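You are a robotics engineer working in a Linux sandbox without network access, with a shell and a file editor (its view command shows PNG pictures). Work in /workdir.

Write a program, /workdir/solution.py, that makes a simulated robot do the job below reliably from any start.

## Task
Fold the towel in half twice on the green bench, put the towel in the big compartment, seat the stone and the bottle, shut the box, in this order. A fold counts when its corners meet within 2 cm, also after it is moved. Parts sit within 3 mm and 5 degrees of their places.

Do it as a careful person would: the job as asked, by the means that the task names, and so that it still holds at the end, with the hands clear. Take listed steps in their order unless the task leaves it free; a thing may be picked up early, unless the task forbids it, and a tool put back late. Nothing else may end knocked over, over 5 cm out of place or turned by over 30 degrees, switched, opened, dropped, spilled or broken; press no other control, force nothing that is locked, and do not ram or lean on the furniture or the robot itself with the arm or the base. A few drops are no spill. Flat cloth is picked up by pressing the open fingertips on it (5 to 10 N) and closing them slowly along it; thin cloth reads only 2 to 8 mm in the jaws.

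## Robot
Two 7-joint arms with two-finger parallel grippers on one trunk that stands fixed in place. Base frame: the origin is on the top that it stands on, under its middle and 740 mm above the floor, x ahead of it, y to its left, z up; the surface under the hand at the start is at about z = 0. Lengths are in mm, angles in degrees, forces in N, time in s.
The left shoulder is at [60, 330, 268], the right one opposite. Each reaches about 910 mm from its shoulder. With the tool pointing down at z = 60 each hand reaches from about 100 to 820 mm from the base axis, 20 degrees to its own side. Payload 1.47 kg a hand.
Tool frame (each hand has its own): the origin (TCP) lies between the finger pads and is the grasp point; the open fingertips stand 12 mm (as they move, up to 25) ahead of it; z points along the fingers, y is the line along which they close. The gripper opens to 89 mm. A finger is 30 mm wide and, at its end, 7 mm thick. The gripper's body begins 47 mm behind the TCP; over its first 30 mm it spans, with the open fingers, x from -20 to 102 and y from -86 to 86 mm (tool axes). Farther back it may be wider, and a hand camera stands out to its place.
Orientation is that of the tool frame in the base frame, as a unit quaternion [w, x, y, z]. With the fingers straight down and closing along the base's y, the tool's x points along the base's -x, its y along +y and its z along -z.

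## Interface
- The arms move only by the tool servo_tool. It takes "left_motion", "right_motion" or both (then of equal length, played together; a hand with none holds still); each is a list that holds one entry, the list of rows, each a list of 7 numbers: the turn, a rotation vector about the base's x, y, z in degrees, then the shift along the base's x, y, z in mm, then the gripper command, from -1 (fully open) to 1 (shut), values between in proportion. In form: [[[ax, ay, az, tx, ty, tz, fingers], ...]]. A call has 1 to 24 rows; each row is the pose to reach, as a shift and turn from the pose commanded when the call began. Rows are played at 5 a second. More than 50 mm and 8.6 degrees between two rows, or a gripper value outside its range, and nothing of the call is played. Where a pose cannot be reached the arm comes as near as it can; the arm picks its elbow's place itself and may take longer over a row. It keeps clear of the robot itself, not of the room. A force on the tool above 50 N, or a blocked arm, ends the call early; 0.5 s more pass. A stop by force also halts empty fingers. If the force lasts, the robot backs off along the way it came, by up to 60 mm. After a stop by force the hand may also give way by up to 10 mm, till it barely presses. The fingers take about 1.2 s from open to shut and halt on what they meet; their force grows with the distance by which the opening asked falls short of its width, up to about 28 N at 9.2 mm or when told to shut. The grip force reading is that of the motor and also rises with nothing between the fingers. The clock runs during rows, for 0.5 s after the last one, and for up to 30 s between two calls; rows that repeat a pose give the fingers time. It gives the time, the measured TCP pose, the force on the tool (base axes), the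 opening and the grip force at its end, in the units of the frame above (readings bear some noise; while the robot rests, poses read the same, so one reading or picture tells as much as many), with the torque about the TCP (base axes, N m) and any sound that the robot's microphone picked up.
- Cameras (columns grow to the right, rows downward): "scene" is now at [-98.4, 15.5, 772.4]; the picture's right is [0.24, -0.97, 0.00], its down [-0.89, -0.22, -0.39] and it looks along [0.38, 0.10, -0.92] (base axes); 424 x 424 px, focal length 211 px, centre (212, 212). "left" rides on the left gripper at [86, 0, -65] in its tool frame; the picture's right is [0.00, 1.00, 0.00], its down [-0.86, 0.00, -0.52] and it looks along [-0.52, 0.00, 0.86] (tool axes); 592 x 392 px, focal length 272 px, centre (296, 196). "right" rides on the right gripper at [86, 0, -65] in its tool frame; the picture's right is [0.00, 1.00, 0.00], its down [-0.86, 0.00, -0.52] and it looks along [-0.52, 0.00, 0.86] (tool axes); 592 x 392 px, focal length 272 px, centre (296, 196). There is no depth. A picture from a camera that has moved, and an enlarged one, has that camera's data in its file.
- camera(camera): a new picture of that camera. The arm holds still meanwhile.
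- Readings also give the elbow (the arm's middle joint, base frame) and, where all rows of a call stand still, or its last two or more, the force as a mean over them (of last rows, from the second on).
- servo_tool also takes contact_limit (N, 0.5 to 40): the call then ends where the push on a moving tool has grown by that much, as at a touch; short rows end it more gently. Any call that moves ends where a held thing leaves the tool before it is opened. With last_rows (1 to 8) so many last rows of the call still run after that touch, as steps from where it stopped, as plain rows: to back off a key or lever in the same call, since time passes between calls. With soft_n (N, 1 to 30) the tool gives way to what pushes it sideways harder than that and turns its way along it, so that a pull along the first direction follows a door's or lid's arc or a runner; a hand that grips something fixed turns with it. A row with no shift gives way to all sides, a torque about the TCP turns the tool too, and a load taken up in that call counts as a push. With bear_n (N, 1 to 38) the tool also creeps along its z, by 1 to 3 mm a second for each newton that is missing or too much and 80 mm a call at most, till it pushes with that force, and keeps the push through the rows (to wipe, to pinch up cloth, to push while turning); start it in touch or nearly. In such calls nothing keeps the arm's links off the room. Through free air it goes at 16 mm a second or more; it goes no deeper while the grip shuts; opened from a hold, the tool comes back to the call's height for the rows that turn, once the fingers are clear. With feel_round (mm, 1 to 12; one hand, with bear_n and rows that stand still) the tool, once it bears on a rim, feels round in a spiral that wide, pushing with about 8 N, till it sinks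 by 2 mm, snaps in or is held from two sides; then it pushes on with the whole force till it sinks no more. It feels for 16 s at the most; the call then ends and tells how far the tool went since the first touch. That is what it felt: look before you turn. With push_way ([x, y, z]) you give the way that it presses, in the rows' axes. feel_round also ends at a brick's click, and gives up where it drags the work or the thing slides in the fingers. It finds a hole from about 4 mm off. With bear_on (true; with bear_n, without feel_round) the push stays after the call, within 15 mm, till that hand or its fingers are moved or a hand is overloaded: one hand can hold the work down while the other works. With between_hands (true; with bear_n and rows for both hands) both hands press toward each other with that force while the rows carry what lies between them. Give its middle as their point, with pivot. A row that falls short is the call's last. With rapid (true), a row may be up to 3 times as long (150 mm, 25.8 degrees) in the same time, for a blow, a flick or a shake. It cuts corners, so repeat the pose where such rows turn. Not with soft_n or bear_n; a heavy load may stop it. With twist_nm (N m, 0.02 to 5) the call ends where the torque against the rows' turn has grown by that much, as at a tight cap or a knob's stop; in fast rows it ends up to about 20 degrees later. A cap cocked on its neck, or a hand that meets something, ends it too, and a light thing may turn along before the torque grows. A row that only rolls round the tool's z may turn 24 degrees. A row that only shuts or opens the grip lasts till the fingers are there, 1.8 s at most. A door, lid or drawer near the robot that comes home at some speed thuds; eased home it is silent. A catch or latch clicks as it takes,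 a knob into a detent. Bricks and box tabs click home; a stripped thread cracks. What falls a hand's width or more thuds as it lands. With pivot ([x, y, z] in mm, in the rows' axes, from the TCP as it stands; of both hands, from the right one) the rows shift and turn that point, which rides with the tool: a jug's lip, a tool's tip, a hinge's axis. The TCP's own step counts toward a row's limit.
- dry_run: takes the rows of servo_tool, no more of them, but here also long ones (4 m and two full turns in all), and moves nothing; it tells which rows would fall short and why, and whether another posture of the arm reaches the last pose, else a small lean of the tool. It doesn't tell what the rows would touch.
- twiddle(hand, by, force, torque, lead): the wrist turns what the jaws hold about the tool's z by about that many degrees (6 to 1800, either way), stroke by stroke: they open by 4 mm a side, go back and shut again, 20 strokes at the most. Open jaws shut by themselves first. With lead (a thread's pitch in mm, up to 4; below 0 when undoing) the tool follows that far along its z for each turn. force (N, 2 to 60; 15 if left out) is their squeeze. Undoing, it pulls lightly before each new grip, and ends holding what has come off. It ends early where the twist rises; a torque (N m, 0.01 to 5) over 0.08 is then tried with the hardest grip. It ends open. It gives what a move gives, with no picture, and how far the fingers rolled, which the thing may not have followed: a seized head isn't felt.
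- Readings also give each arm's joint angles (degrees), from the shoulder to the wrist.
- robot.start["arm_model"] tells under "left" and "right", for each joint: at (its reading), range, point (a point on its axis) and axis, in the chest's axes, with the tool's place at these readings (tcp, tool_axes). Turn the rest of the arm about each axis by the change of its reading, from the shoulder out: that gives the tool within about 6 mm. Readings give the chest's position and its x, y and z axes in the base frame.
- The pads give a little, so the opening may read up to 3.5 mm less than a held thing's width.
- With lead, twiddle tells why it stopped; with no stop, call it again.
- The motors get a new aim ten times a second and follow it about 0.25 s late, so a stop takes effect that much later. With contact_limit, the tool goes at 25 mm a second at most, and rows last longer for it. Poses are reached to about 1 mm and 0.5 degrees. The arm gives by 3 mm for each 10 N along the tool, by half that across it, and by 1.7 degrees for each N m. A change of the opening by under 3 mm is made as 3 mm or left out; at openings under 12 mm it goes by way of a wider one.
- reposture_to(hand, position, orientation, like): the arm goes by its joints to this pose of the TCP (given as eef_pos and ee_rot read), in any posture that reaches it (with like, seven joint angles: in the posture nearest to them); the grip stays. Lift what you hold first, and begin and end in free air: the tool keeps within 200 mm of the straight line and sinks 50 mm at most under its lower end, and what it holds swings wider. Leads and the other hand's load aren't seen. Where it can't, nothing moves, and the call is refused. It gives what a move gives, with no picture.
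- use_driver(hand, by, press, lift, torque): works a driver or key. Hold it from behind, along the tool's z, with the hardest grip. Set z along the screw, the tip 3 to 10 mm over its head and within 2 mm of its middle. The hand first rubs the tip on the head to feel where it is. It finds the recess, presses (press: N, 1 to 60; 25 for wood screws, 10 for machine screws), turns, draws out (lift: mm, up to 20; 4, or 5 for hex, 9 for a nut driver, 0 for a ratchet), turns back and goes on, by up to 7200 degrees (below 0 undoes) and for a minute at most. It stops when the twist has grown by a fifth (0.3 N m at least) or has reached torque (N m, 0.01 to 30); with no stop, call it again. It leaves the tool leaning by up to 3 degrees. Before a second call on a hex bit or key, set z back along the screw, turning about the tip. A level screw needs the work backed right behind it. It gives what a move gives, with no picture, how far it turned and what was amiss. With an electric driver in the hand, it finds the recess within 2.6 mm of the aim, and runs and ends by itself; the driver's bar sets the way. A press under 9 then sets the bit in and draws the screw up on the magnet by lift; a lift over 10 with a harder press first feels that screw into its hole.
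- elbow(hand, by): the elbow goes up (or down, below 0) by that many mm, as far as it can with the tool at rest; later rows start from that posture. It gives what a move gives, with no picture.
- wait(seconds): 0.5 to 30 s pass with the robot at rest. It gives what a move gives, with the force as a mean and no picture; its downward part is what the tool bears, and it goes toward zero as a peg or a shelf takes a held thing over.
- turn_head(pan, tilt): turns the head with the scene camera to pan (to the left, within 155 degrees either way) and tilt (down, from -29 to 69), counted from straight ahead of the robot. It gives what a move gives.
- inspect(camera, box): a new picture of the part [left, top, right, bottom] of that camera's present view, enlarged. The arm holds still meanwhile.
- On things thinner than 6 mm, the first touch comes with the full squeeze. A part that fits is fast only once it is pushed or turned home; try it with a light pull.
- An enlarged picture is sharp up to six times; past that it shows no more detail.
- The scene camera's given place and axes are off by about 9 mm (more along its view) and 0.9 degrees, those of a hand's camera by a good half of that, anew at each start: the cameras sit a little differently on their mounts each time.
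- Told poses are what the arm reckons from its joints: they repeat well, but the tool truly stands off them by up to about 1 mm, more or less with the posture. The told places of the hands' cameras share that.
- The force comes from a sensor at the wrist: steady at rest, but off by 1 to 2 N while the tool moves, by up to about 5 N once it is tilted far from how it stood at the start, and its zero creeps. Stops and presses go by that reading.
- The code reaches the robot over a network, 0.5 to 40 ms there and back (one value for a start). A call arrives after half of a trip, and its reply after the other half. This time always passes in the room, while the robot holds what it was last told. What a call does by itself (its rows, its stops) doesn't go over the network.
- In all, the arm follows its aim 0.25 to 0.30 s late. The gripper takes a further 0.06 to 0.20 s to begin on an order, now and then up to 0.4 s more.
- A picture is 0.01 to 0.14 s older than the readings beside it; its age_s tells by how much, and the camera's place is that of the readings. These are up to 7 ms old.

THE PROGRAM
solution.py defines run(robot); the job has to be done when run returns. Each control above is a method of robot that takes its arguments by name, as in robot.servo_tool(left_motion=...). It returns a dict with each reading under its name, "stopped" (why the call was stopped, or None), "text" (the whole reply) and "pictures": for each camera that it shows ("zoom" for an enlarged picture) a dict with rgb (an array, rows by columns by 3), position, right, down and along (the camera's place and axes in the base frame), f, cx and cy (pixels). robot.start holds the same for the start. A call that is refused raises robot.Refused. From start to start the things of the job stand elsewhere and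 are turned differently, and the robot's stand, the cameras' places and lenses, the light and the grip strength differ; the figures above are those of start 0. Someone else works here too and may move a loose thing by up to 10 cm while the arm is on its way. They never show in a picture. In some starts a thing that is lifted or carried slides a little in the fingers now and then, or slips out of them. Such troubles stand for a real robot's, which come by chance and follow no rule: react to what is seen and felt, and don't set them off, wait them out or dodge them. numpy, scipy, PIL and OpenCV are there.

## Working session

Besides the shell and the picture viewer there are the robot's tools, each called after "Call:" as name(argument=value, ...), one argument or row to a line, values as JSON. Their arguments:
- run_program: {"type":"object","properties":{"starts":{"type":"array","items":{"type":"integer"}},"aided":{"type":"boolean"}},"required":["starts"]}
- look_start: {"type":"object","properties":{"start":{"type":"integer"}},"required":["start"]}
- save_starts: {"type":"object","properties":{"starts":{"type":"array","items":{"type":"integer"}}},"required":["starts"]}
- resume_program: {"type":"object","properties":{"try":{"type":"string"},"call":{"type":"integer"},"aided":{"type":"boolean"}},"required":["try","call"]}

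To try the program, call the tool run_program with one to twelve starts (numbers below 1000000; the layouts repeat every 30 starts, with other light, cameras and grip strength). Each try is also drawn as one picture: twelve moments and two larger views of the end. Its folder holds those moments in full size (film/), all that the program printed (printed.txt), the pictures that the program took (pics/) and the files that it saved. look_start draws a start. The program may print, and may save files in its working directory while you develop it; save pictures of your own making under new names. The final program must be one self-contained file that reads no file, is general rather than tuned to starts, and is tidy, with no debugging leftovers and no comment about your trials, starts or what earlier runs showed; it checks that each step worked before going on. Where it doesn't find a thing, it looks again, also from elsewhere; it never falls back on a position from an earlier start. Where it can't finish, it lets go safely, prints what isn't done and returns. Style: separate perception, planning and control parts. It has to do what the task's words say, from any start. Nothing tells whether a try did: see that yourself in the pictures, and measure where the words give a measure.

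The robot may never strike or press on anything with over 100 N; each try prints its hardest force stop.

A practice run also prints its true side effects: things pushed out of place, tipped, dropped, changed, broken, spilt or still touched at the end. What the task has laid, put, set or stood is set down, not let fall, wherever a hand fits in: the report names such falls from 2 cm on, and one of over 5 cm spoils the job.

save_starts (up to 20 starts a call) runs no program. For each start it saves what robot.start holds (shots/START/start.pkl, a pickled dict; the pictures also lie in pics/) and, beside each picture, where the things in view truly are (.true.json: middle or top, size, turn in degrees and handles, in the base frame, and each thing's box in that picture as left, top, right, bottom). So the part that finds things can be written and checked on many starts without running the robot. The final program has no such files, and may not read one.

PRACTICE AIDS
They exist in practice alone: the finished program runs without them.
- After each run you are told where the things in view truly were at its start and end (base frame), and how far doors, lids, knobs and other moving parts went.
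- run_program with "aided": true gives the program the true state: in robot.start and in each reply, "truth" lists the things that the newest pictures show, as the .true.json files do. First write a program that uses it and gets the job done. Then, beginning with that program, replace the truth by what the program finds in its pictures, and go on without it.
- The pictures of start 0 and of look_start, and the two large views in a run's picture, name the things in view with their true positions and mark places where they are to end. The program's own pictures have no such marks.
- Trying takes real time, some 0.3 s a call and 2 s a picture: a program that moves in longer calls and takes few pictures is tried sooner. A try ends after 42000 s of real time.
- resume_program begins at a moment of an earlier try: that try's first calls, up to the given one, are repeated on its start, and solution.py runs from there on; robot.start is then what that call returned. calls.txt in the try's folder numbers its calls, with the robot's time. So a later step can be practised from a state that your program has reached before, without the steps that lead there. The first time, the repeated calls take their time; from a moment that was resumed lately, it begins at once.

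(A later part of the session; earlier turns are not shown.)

View /workdir/dev/m.png

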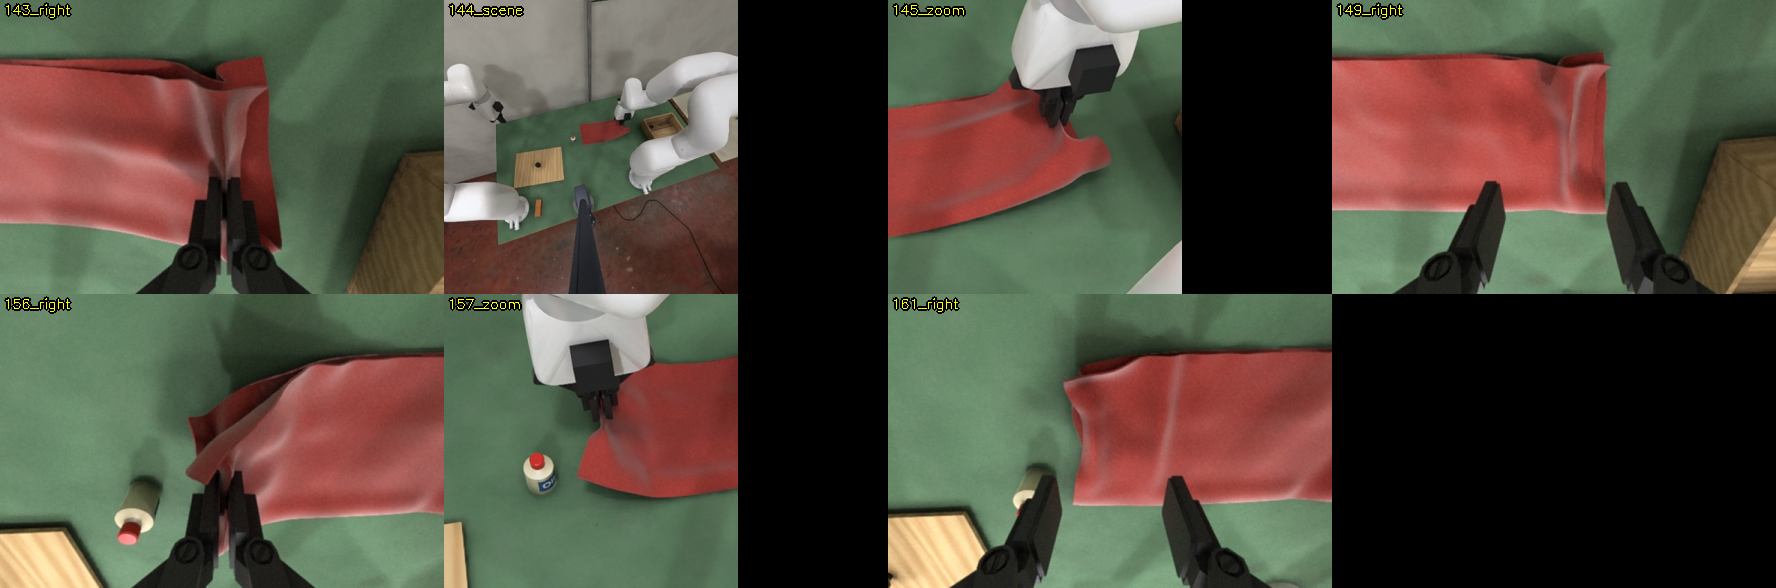

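```bash
cd /workdir; cat > solution.py <<'EOF'
import sys; sys.path.insert(0,'/workdir/dev')
from xl2 import *
def run(robot):
    x=X(robot,19); x.room.things.pop('dropper bottle'); h='right'
    v=x.look('right'); K=x.towel()
    A=np.array([481,-62.]); d=unit((K[1]-K[2])[:2]); u=left_of(d)
    pinch2(x,{h:x.pinch_pose(A-62*u+17*d,yaw_cam(u),0,48,3)},w=48,n=3); x.look(h); K=x.towel()
    m=x.aim[h].point; L=((K[0]+K[1])[:2]/2-m[:2])@d; print('free',L)
    t=m[:2]+d*(L-(305-L)-4)
    P,s=fold_path(m-25*UP,t,9,100,16); R=[]
    for p,a in zip(P,s):
        ax=tool_axes(yaw_cam(u),0,3-38*a); R.append(Pose(p-25*ax[:,2],ax))
    x.play({h:R[:10]}); x.scene([400,-220]); x.look(h); x.towel(); x.say('mid')
    x.play({h:R[10:]}); x.scene([400,-220]); x.look(h); x.towel(); x.say('over')
    W=np.linspace(8,32,4); ax=x.aim[h].axes; up=ax[:,1]*np.sign(ax[2,1])
    x.play({h:[x.aim[h].shifted(up*w/2) for w in W]+[x.aim[h].shifted(up*16.5)]},{h:np.r_[W,32]}); x.look(h); K=x.towel(); x.say('open'); print(K-K.mean(0))
    x.shift(h,-ax[:,2]*70,step=15); x.move({h:Pose(at_height(t,110.),tool_axes(yaw_cam(u)))}); x.look(h); K=x.towel(); print(K-K.mean(0)); x.scene([400,-280],150)
    x.opening[h]=12; S=lambda s,z:Pose(at_height(t+d*s,z+25.),tool_axes(yaw_cam(u)))
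    x.move({h:S(-34,40)},step=15,settle=2); x.move({h:S(-34,8)},step=15); x.look(h)
    W=np.r_[12,12,12,np.linspace(12,62,6)[1:],62,62]
    x.play({h:[S(-34+(w-12)/2,8) for w in W]},{h:W},bear_n=3); x.look(h); K=x.towel(); x.say('wiped')
    x.move({h:x.aim[h].shifted(UP*70)},step=25); x.look(h); K=x.towel(); print(K-K.mean(0)); x.scene([400,-280],150)
EOF
```

```text
(no output)
```

Call:
resume_program(
  try="023_start19",
  call=106,
  aided=true,
)

```text
start 19: the program ran to its end; ended at 176 s after 27 calls; force stops 0; side effects: none; picture: runs/025_start19/film.png
truly, at the start (base frame, mm): towel middle [291.0, -171.0, 14.0], its own corners [[273.0, -173.0, 1.0], [237.0, -217.0, 13.0], [243.0, -240.0, 10.0], [372.0, -79.0, 1.0]], 30% lying open; green bench top [314.0, -164.0, 0.0], turned -87.0 degrees; cleaning kit box middle [255.0, -574.0, 31.0], turned -89.0 degrees; oilstone middle [37.0, 219.0, 13.0], turned 171.0 degrees; dropper bottle middle [377.0, -21.0, 23.0], turned -50.0 degrees; kit box lid middle [258.0, 199.0, 20.0], turned 176.0 degrees
truly, at the end (base frame, mm): towel middle [396.0, -269.0, 6.0], its own corners [[458.0, -356.0, 1.0], [463.0, -348.0, 10.0], [448.0, -358.0, 1.0], [448.0, -335.0, 7.0]], 27% lying open; green bench top [314.0, -164.0, 0.0], turned -87.0 degrees; cleaning kit box middle [255.0, -574.0, 31.0], turned -89.0 degrees; oilstone middle [37.0, 219.0, 13.0], turned 171.0 degrees; dropper bottle middle [377.0, -21.0, 23.0], turned -50.0 degrees; kit box lid middle [258.0, 199.0, 20.0], turned 176.0 degrees
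   towel  [[454.0, -370.0, 1.0], [456.0, -363.0, 14.0], [479.0, -62.0, 15.0], [483.0, -73.0, 9.0]] open 0.51 top 16.0 {}
[pinch2] t158.8 real 56 l:[490.8 320.5 180.2] F[ 0.1  0.  -0.1] w0.0 g17.4 r:[419.7 -71.8  25.9] F[-0.8  0.4  7.3] w4.0 g8.8 []
[up] t159.8 real 63 l:[490.8 320.5 180.2] F[ 0.1 -0.1 -0.1] w0.0 g18.6 r:[418.7 -73.3  26.2] F[0.4 0.4 2.7] w3.2 g6.9 []
   towel  [[457.0, -353.0, 1.0], [459.0, -346.0, 14.0], [439.0, -58.0, 35.0], [453.0, -61.0, 19.0]] open 0.47 top 39.0 {}
free 273.9747458735843
   towel  [[457.0, -353.0, 1.0], [459.0, -346.0, 14.0], [456.0, -252.0, 120.0], [448.0, -229.0, 109.0]] open 0.29 top 120.0 {}
[mid] t162.4 real 80 l:[490.8 320.5 180.2] F[ 0.  -0.3 -0.1] w0.0 g17.4 r:[ 404.7 -241.7  118.5] F[-0.2 -0.5 -0.9] w2.9 g5.8 []
   towel  [[458.0, -353.0, 1.0], [460.0, -346.0, 14.0], [451.0, -332.0, 33.0], [433.0, -321.0, 30.0]] open 0.27 top 40.0 {}
[over] t164.2 real 92 l:[490.7 320.5 180.2] F[-0.1 -0.1 -0.3] w0.0 g17.7 r:[ 399.7 -326.5   25.6] F[-0.3  0.6  4. ] w2.9 g5.7 []
   towel  [[456.0, -353.0, 1.0], [460.0, -345.0, 12.0], [447.0, -348.0, 22.0], [437.0, -318.0, 27.0]] open 0.27 top 50.0 {}
[open] t165.8 real 101 l:[490.8 320.5 180.2] F[ 0.2 -0.4 -0.2] w0.0 g17.7 r:[ 399.1 -312.7   34.7] F[ 0.3 -0.5  0.5] w31.7 g0.0 []
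[[  6.  -12.  -14.5]
 [ 10.   -4.   -3.5]
 [ -3.   -7.    6.5]
 [-13.   23.   11.5]]
   towel  [[456.0, -353.0, 1.0], [461.0, -345.0, 12.0], [445.0, -355.0, 9.0], [445.0, -331.0, 12.0]] open 0.27 top 52.0 {}
[[ 4.2 -7.  -7.5]
 [ 9.2  1.   3.5]
 [-6.8 -9.   0.5]
 [-6.8 15.   3.5]]
   towel  [[458.0, -356.0, 1.0], [463.0, -348.0, 10.0], [448.0, -357.0, 1.0], [448.0, -335.0, 8.0]] open 0.27 top 28.0 {}
[wiped] t174.5 real 135 l:[490.8 320.5 180.2] F[ 0.  -0.1 -0.2] w0.0 g17.9 r:[ 400.  -303.2   26.3] F[0.1 0.4 0.7] w61.9 g0.3 []
   towel  [[458.0, -356.0, 1.0], [463.0, -348.0, 10.0], [448.0, -358.0, 1.0], [448.0, -335.0, 7.0]] open 0.27 top 28.0 {}
[[ 3.8 -6.8 -3.8]
 [ 8.8  1.2  5.2]
 [-6.2 -8.8 -3.8]
 [-6.2 14.2  2.2]]
```

```bash
cd /workdir; dev/last.sh 11 4 444x294; tail -3 $(ls -d runs/*_start* | tail -1)/calls.txt
```

```text
runs/025_start19
131 175.7 s servo_tool
132 175.7 s camera
133 175.7 s inspect
```

View /workdir/dev/m.png

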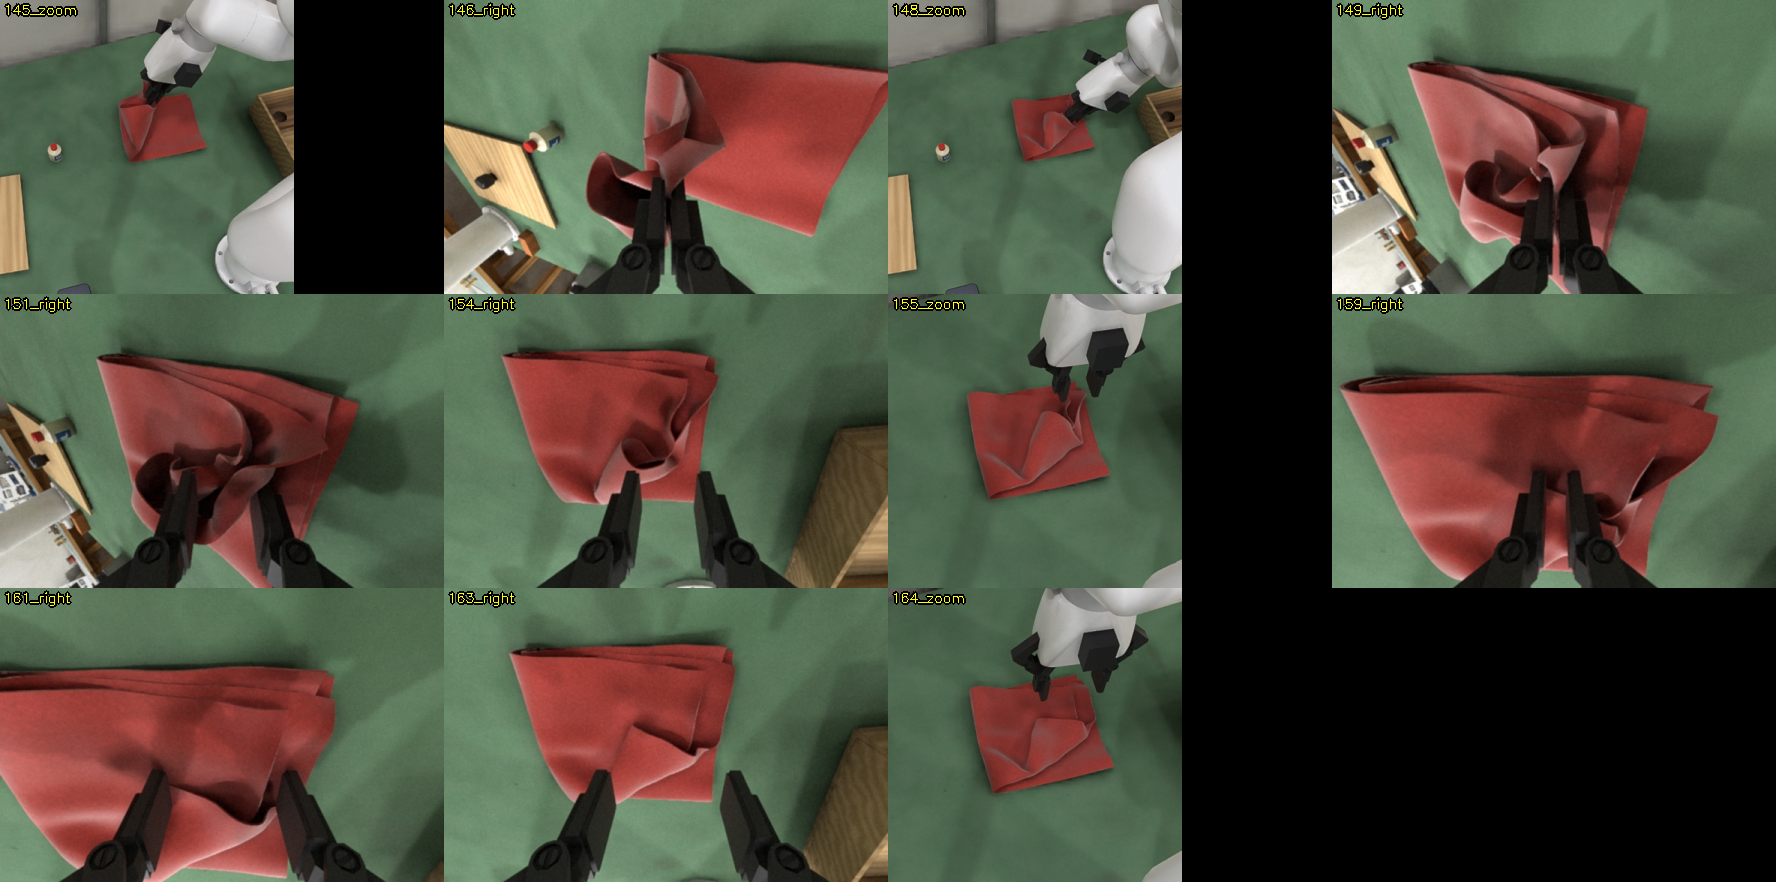

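```bash
cd /workdir; cat > solution.py <<'EOF'
import sys; sys.path.insert(0,'/workdir/dev')
from xl2 import *
def run(robot):
    x=X(robot,19); x.room.things.pop('dropper bottle')
    v=x.look('right'); K=x.towel()
    x.standby('right')
    p=Pose(np.array([377,-21,32.]),tool_axes(150)); x.travel('left',p.shifted(UP*70)); x.opening['left']=60; x.move({'left':p.shifted(UP*60)},settle=2); x.move({'left':p},step=20); x.grip({'left':0}); x.say('bottle',['left']); x.look('left')
    x.shift('left',UP*90); x.move({'left':Pose(np.array([480,400,122.]),p.axes)}); x.shift('left',-UP*80); x.shift('left',-UP*14,contact_limit=3); x.say('down',['left']); x.grip({'left':46}); x.shift('left',UP*90)
    u=unit((K[2]-K[1])[:2]); d=unit((K[0]-K[1])[:2])
    G={'right':x.pinch_pose(K[1,:2]+52*u+15*d,yaw_cam(-u),0,46,-1.5),'left':x.pinch_pose(K[2,:2]-52*u+15*d,yaw_cam(u),0,46,1.5)}
    pinch2(x,G,w=46,n=2); x.look('right'); x.look('left'); K=x.towel()
    o=np.array([290,-10.])
    x.aim['left'].point[2]=x.aim['right'].point[2]
    S=lambda s,h:at_height(o+d*s,h+25.)
    via(x,[at_height(mid(x)[:2]+60*d,145.),S(60,240),S(20,285),S(0,285)],35,settle=2); x.scene([400,-20],330); x.towel(); x.say('hang')
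    via(x,[S(25,265),S(215,115)],25); x.scene([400,-20]); x.look('right'); K=x.towel()
    via(x,[S(165,108),S(100,80)],25); x.look('right'); x.look('left'); K=x.towel()
    s=(K[0,:2]-o)@d+14; o=o+u*((K[0]-K[1])[:2]@u)
    via(x,[S(s+20,40),S(s,7)],18); x.look('right'); x.towel(); x.say('over')
    x.grip({h:56 for h in HANDS}); x.look('right'); x.towel(); x.say('open')
    x.move({h:x.aim[h].shifted(UP*70) for h in HANDS},step=25); x.look('right'); x.look('left'); K=x.towel(); print(spread3(K,[(1,0),(2,3)])); x.scene([400,-20])
EOF
```

```text
(no output)
```

Call:
resume_program(
  try="014_start19",
  call=65,
  aided=true,
)

```text
start 19: the program ran to its end; ended at 154 s after 39 calls; force stops 0; side effects: none; picture: runs/026_start19/film.png
truly, at the start (base frame, mm): towel middle [291.0, -171.0, 14.0], its own corners [[273.0, -173.0, 1.0], [237.0, -217.0, 13.0], [243.0, -240.0, 10.0], [372.0, -79.0, 1.0]], 30% lying open; green bench top [314.0, -164.0, 0.0], turned -87.0 degrees; cleaning kit box middle [255.0, -574.0, 31.0], turned -89.0 degrees; oilstone middle [37.0, 219.0, 13.0], turned 171.0 degrees; dropper bottle middle [377.0, -21.0, 23.0], turned -50.0 degrees; kit box lid middle [258.0, 199.0, 20.0], turned 176.0 degrees
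truly, at the end (base frame, mm): towel middle [349.0, -34.0, 5.0], its own corners [[252.0, -169.0, 1.0], [263.0, -168.0, 3.0], [307.0, 118.0, 14.0], [342.0, 94.0, 13.0]], 50% lying open; green bench top [314.0, -164.0, 0.0], turned -87.0 degrees; big compartment top [224.0, -575.0, 6.0], turned -89.0 degrees; cleaning kit box middle [255.0, -574.0, 31.0], turned -89.0 degrees; oilstone middle [37.0, 219.0, 13.0], turned 171.0 degrees; dropper bottle middle [480.0, 398.0, 23.0], turned -45.0 degrees; kit box lid middle [258.0, 199.0, 20.0], turned 176.0 degrees
   towel  [[555.0, -372.0, 4.0], [251.0, -341.0, 1.0], [291.0, -39.0, 1.0], [575.0, -98.0, 17.0]] open 0.98 top 17.0 {}
[bottle] t112.5 real 9 l:[376.8 -20.6  31.9] F[ 0.2 -0.2  0.3] w28.1 g27.5 []
[down] t119.2 real 17 l:[479.7 398.7  31.7] F[-0.2 -0.2  0.6] w27.7 g27.9 ["stopped in row 1 (left hand): the force on the tool changed by as much as was asked; the commanded pose now lies on the row's line, as far along as the tool got"]
[pinch2] t139.0 real 64 l:[300.3 -94.4  25.8] F[ 0.1 -0.7  7.6] w2.9 g8.4 r:[ 273.6 -290.8   25.8] F[0.9 0.2 5.5] w2.9 g4.5 []
[up] t140.0 real 70 l:[299.1 -92.9  26.1] F[ 0.5 -1.   2.4] w2.9 g7.3 r:[ 272.1 -290.7   26. ] F[-0.1 -0.4  1.2] w2.9 g4.4 []
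   towel  [[537.0, -376.0, 3.0], [245.0, -325.0, 2.0], [286.0, -46.0, 3.0], [563.0, -98.0, 17.0]] open 0.91 top 17.0 {}
   towel  [[312.0, -165.0, 15.0], [244.0, -129.0, 286.0], [288.0, 138.0, 283.0], [321.0, 113.0, 25.0]] open 0.12 top 298.0 {}
[hang] t143.6 real 91 l:[301.8  90.8 304.8] F[ 0.2 -0.3 -0.2] w2.9 g7.3 r:[ 274.9 -108.6  306.7] F[-0.1 -0.4 -0.4] w2.9 g4.2 []
   towel  [[276.0, -161.0, 1.0], [459.0, -160.0, 116.0], [504.0, 116.0, 113.0], [353.0, 107.0, 16.0]] open 0.7 top 128.0 {}
   towel  [[276.0, -161.0, 1.0], [347.0, -153.0, 82.0], [390.0, 128.0, 78.0], [353.0, 107.0, 16.0]] open 0.54 top 93.0 {}
   towel  [[252.0, -167.0, 1.0], [262.0, -163.0, 5.0], [307.0, 115.0, 15.0], [348.0, 96.0, 12.0]] open 0.49 top 29.0 {}
[over] t150.3 real 128 l:[320.3  68.8  38.1] F[ 4.   3.6 21.1] w2.9 g8.4 r:[ 287.5 -126.8   28.7] F[ 0.5 -0.5  0. ] w2.9 g4.1 []
   towel  [[252.0, -169.0, 1.0], [263.0, -168.0, 3.0], [323.0, 120.0, 15.0], [342.0, 94.0, 14.0]] open 0.49 top 26.0 {}
[open] t152.9 real 144 l:[319.7  68.4  38.2] F[ 0.  -0.2 -0.1] w56.2 g0.1 r:[ 287.7 -126.8   28.8] F[ 0.2 -0.3 -0.2] w56.2 g0.0 []
   towel  [[252.0, -169.0, 1.0], [263.0, -168.0, 3.0], [307.0, 118.0, 14.0], [342.0, 94.0, 13.0]] open 0.5 top 24.0 {}
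[array([11.,  1.,  2.]), array([-35.,  24.,   1.])]
```

```bash
cd /workdir; dev/last.sh 14 5 355x235; tail -28 $(ls -d runs/*_start* | tail -1)/calls.txt | grep servo
```

```text
runs/026_start19
77 119.2 s servo_tool
78 121.1 s servo_tool
79 122.1 s servo_tool
83 131.7 s servo_tool
84 139.0 s servo_tool
85 140.0 s servo_tool
88 143.6 s servo_tool
91 146.4 s servo_tool
94 148.2 s servo_tool
97 150.3 s servo_tool
99 152.9 s servo_tool
101 154.1 s servo_tool
```

View /workdir/dev/m.png

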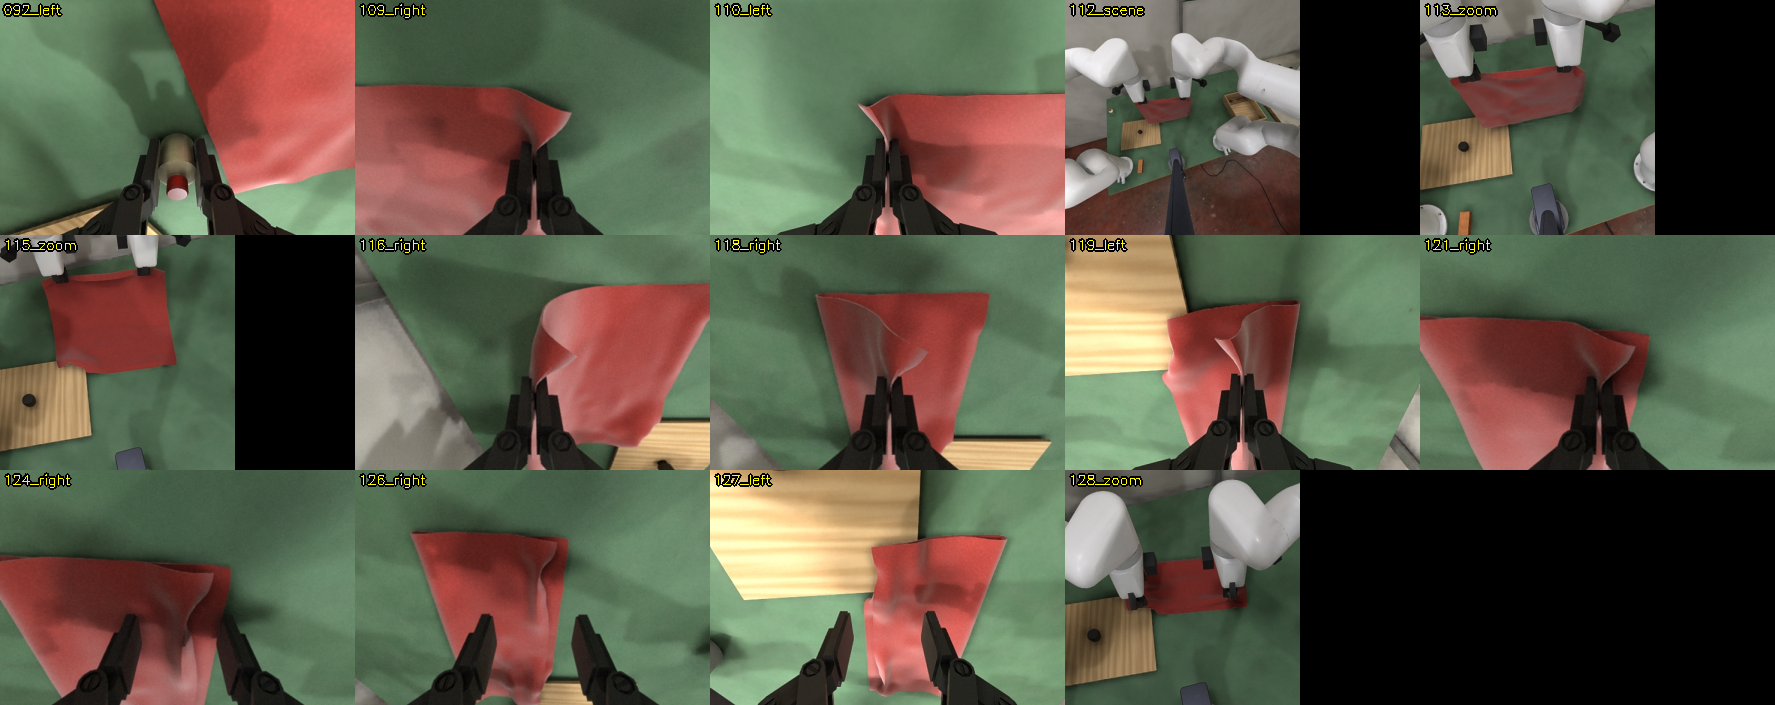

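```bash
cd /workdir; cat > solution.py <<'EOF'
import sys; sys.path.insert(0,'/workdir/dev')
from xl2 import *
def run(robot):
    x=X(robot,19); x.room.things.pop('dropper bottle'); h='right'
    x.shift(h,[0,60,60]); v=x.look(h); K=x.towel()
    b=unit([-0.076,-1]); u=left_of(b); p=outline(v,[400,-270],z=6.); A=np.array([458,-354.])
    q=p[(np.abs((p-A)@u+40)<15)]; s4=((q-A)@b).min(); print('S4',s4)
    g=A-65*u+b*(s4+17)
    pinch2(x,{h:x.pinch_pose(g,yaw_cam(u),0,50,5)},w=50,n=1); x.look(h); K=x.towel(); print(K-K.mean(0))
    def T(xy,z,roll,yaw=yaw_cam(u)):
        ax=tool_axes(yaw,0,roll); return Pose(at_height(xy,float(z))-25*ax[:,2],ax)
    x.move({h:T(g+b*30,90,-15)},step=20); x.move({h:T(g+b*70,200,-30)},step=25); x.look(h); x.scene(g+b*70,170); K=x.towel(); print(K-K.mean(0)); x.say('hang',[h])
    b=direction(-89); u=left_of(b); C=np.array([224,-575.])+u*10; y=yaw_cam(u)
    x.move({h:T(C+b*30,200,-30,y)},step=30,settle=3); x.look(h); K=x.towel()
    x.move({h:T(C+b*30,135,-30,y)},step=15); x.look(h); K=x.towel()
    x.move({h:T(C-b*15,85,-22,y)},step=12); x.look(h); K=x.towel()
    x.move({h:T(C-b*44,45,-5,y)},step=12); x.move({h:T(C-b*48,16,0,y)},step=10); x.look(h); K=x.towel(); x.say('in',[h])
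    x.grip({h:28}); x.shift(h,UP*130,step=25); x.look(h); K=x.towel(); print(K-K.mean(0))
    v=x.above(h,[290,-575],300,pitch=31); c=v.project([350,-574,30]); x.look(h,[int(c[0]-120),int(c[1]-80),int(c[0]+120),int(c[1]+80)]); print(x.truth)
EOF
```

```text
(no output)
```

Call:
resume_program(
  try="025_start19",
  call=133,
  aided=true,
)

```text
start 19: the program ran to its end; ended at 203 s after 27 calls; force stops 0; side effects: none; picture: runs/027_start19/film.png
truly, at the start (base frame, mm): towel middle [291.0, -171.0, 14.0], its own corners [[273.0, -173.0, 1.0], [237.0, -217.0, 13.0], [243.0, -240.0, 10.0], [372.0, -79.0, 1.0]], 30% lying open; green bench top [314.0, -164.0, 0.0], turned -87.0 degrees; cleaning kit box middle [255.0, -574.0, 31.0], turned -89.0 degrees; oilstone middle [37.0, 219.0, 13.0], turned 171.0 degrees; dropper bottle middle [377.0, -21.0, 23.0], turned -50.0 degrees; kit box lid middle [258.0, 199.0, 20.0], turned 176.0 degrees
truly, at the end (base frame, mm): towel middle [216.0, -563.0, 25.0], its own corners [[278.0, -628.0, 13.0], [229.0, -475.0, 71.0], [267.0, -628.0, 7.0], [271.0, -618.0, 10.0]], 23% lying open; green bench top [314.0, -164.0, 0.0], turned -87.0 degrees; big compartment top [224.0, -575.0, 6.0], turned -89.0 degrees; cleaning kit box middle [255.0, -574.0, 31.0], turned -89.0 degrees; oilstone middle [37.0, 219.0, 13.0], turned 171.0 degrees; dropper bottle middle [377.0, -21.0, 23.0], turned -50.0 degrees; kit box lid middle [258.0, 199.0, 20.0], turned 176.0 degrees
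.1 -0.2 -0.2] w0.0 g18.1 r:[ 404.3 -208.2   28. ] F[0.7 0.5 2.3] w10.8 g25.9 []
   towel  [[465.0, -338.0, 1.0], [470.0, -331.0, 9.0], [454.0, -340.0, 2.0], [453.0, -316.0, 7.0]] open 0.23 top 29.0 {}
[[ 4.5 -6.8 -3.8]
 [ 9.5  0.2  4.2]
 [-6.5 -8.8 -2.8]
 [-7.5 15.2  2.2]]
   towel  [[465.0, -274.0, 47.0], [423.0, -292.0, 1.0], [427.0, -297.0, 1.0], [443.0, -294.0, 82.0]] open 0.11 top 213.0 {}
[[ 25.5  15.2  14.2]
 [-16.5  -2.8 -31.8]
 [-12.5  -7.8 -31.8]
 [  3.5  -4.8  49.2]]
[hang] t187.3 real 53 r:[ 395.2 -292.4  217.6] F[-0.1 -0.2 -0.5] w10.8 g25.5 []
   towel  [[280.0, -638.0, 45.0], [183.0, -447.0, 22.0], [265.0, -632.0, 7.0], [274.0, -630.0, 82.0]] open 0.16 top 212.0 {}
   towel  [[282.0, -623.0, 7.0], [188.0, -457.0, 27.0], [267.0, -628.0, 7.0], [277.0, -616.0, 15.0]] open 0.2 top 147.0 {}
   towel  [[280.0, -621.0, 14.0], [187.0, -448.0, 62.0], [268.0, -628.0, 7.0], [275.0, -611.0, 11.0]] open 0.22 top 98.0 {}
   towel  [[279.0, -623.0, 12.0], [231.0, -476.0, 69.0], [267.0, -628.0, 7.0], [272.0, -613.0, 10.0]] open 0.21 top 75.0 {}
[in] t197.2 real 102 r:[ 231.5 -526.9   37.4] F[ 0.  -0.1  2.1] w10.8 g25.4 []
   towel  [[278.0, -628.0, 13.0], [229.0, -475.0, 71.0], [267.0, -628.0, 7.0], [271.0, -618.0, 10.0]] open 0.23 top 76.0 {}
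[[ 16.8 -40.8 -12.2]
 [-32.2 112.2  45.8]
 [  5.8 -40.8 -18.2]
 [  9.8 -30.8 -15.2]]
{'towel': {'name': 'towel', 'centre': [216.0, -563.0, 25.0], 'corners': [[292.0, -509.0, 7.0], [176.0, -491.0, 44.0], [183.0, -647.0, 16.0], [278.0, -628.0, 13.0]], 'top_z': 76.0, 'own_corners': [[278.0, -628.0, 13.0], [229.0, -475.0, 71.0], [267.0, -628.0, 7.0], [271.0, -618.0, 10.0]], 'lies_open': 0.23}, 'green bench': {'name': 'green bench', 'top': [314.0, -164.0, 0.0], 'size': [1190.0, 690.0], 'yaw': -87.0}, 'big compartment': {'name': 'big compartment', 'top': [224.0, -575.0, 6.0], 'size': [188.0, 188.0], 'yaw': -89.0}, 'cleaning kit box': {'name': 'cleaning kit box', 'centre': [255.0, -574.0, 31.0], 'size': [202.0, 264.0, 62.0], 'yaw': -89.0, 'tilt': 0, 'foot_top_z': [0.0, 62.0]}, 'oilstone': {'name': 'oilstone', 'centre': [37.0, 219.0, 13.0], 'size': [75.0, 25.0, 25.0], 'yaw': 171.0, 'tilt': 0, 'foot_top_z': [0.0, 25.0]}, 'dropper bottle': {'name': 'dropper bottle', 'centre': [377.0, -21.0, 23.0], 'size': [28.0, 28.0, 45.0], 'yaw': -50.0, 'tilt': 0, 'foot_top_z': [0.0, 45.0]}, 'kit box lid': {'name': 'kit box lid', 'centre': [258.0, 199.0, 20.0], 'size': [202.0, 264.0, 39.0], 'yaw': 176.0, 'tilt': 0, 'foot_top_z': [0.0, 39.0]}}
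```

```bash
cd /workdir; dev/last.sh 11 4 444x294; tail -28 $(ls -d runs/*_start* | tail -1)/calls.txt | grep servo | head -5
```

```text
runs/027_start19
134 176.7 s servo_tool
137 179.3 s servo_tool
138 183.2 s servo_tool
139 184.2 s servo_tool
141 185.8 s servo_tool
```

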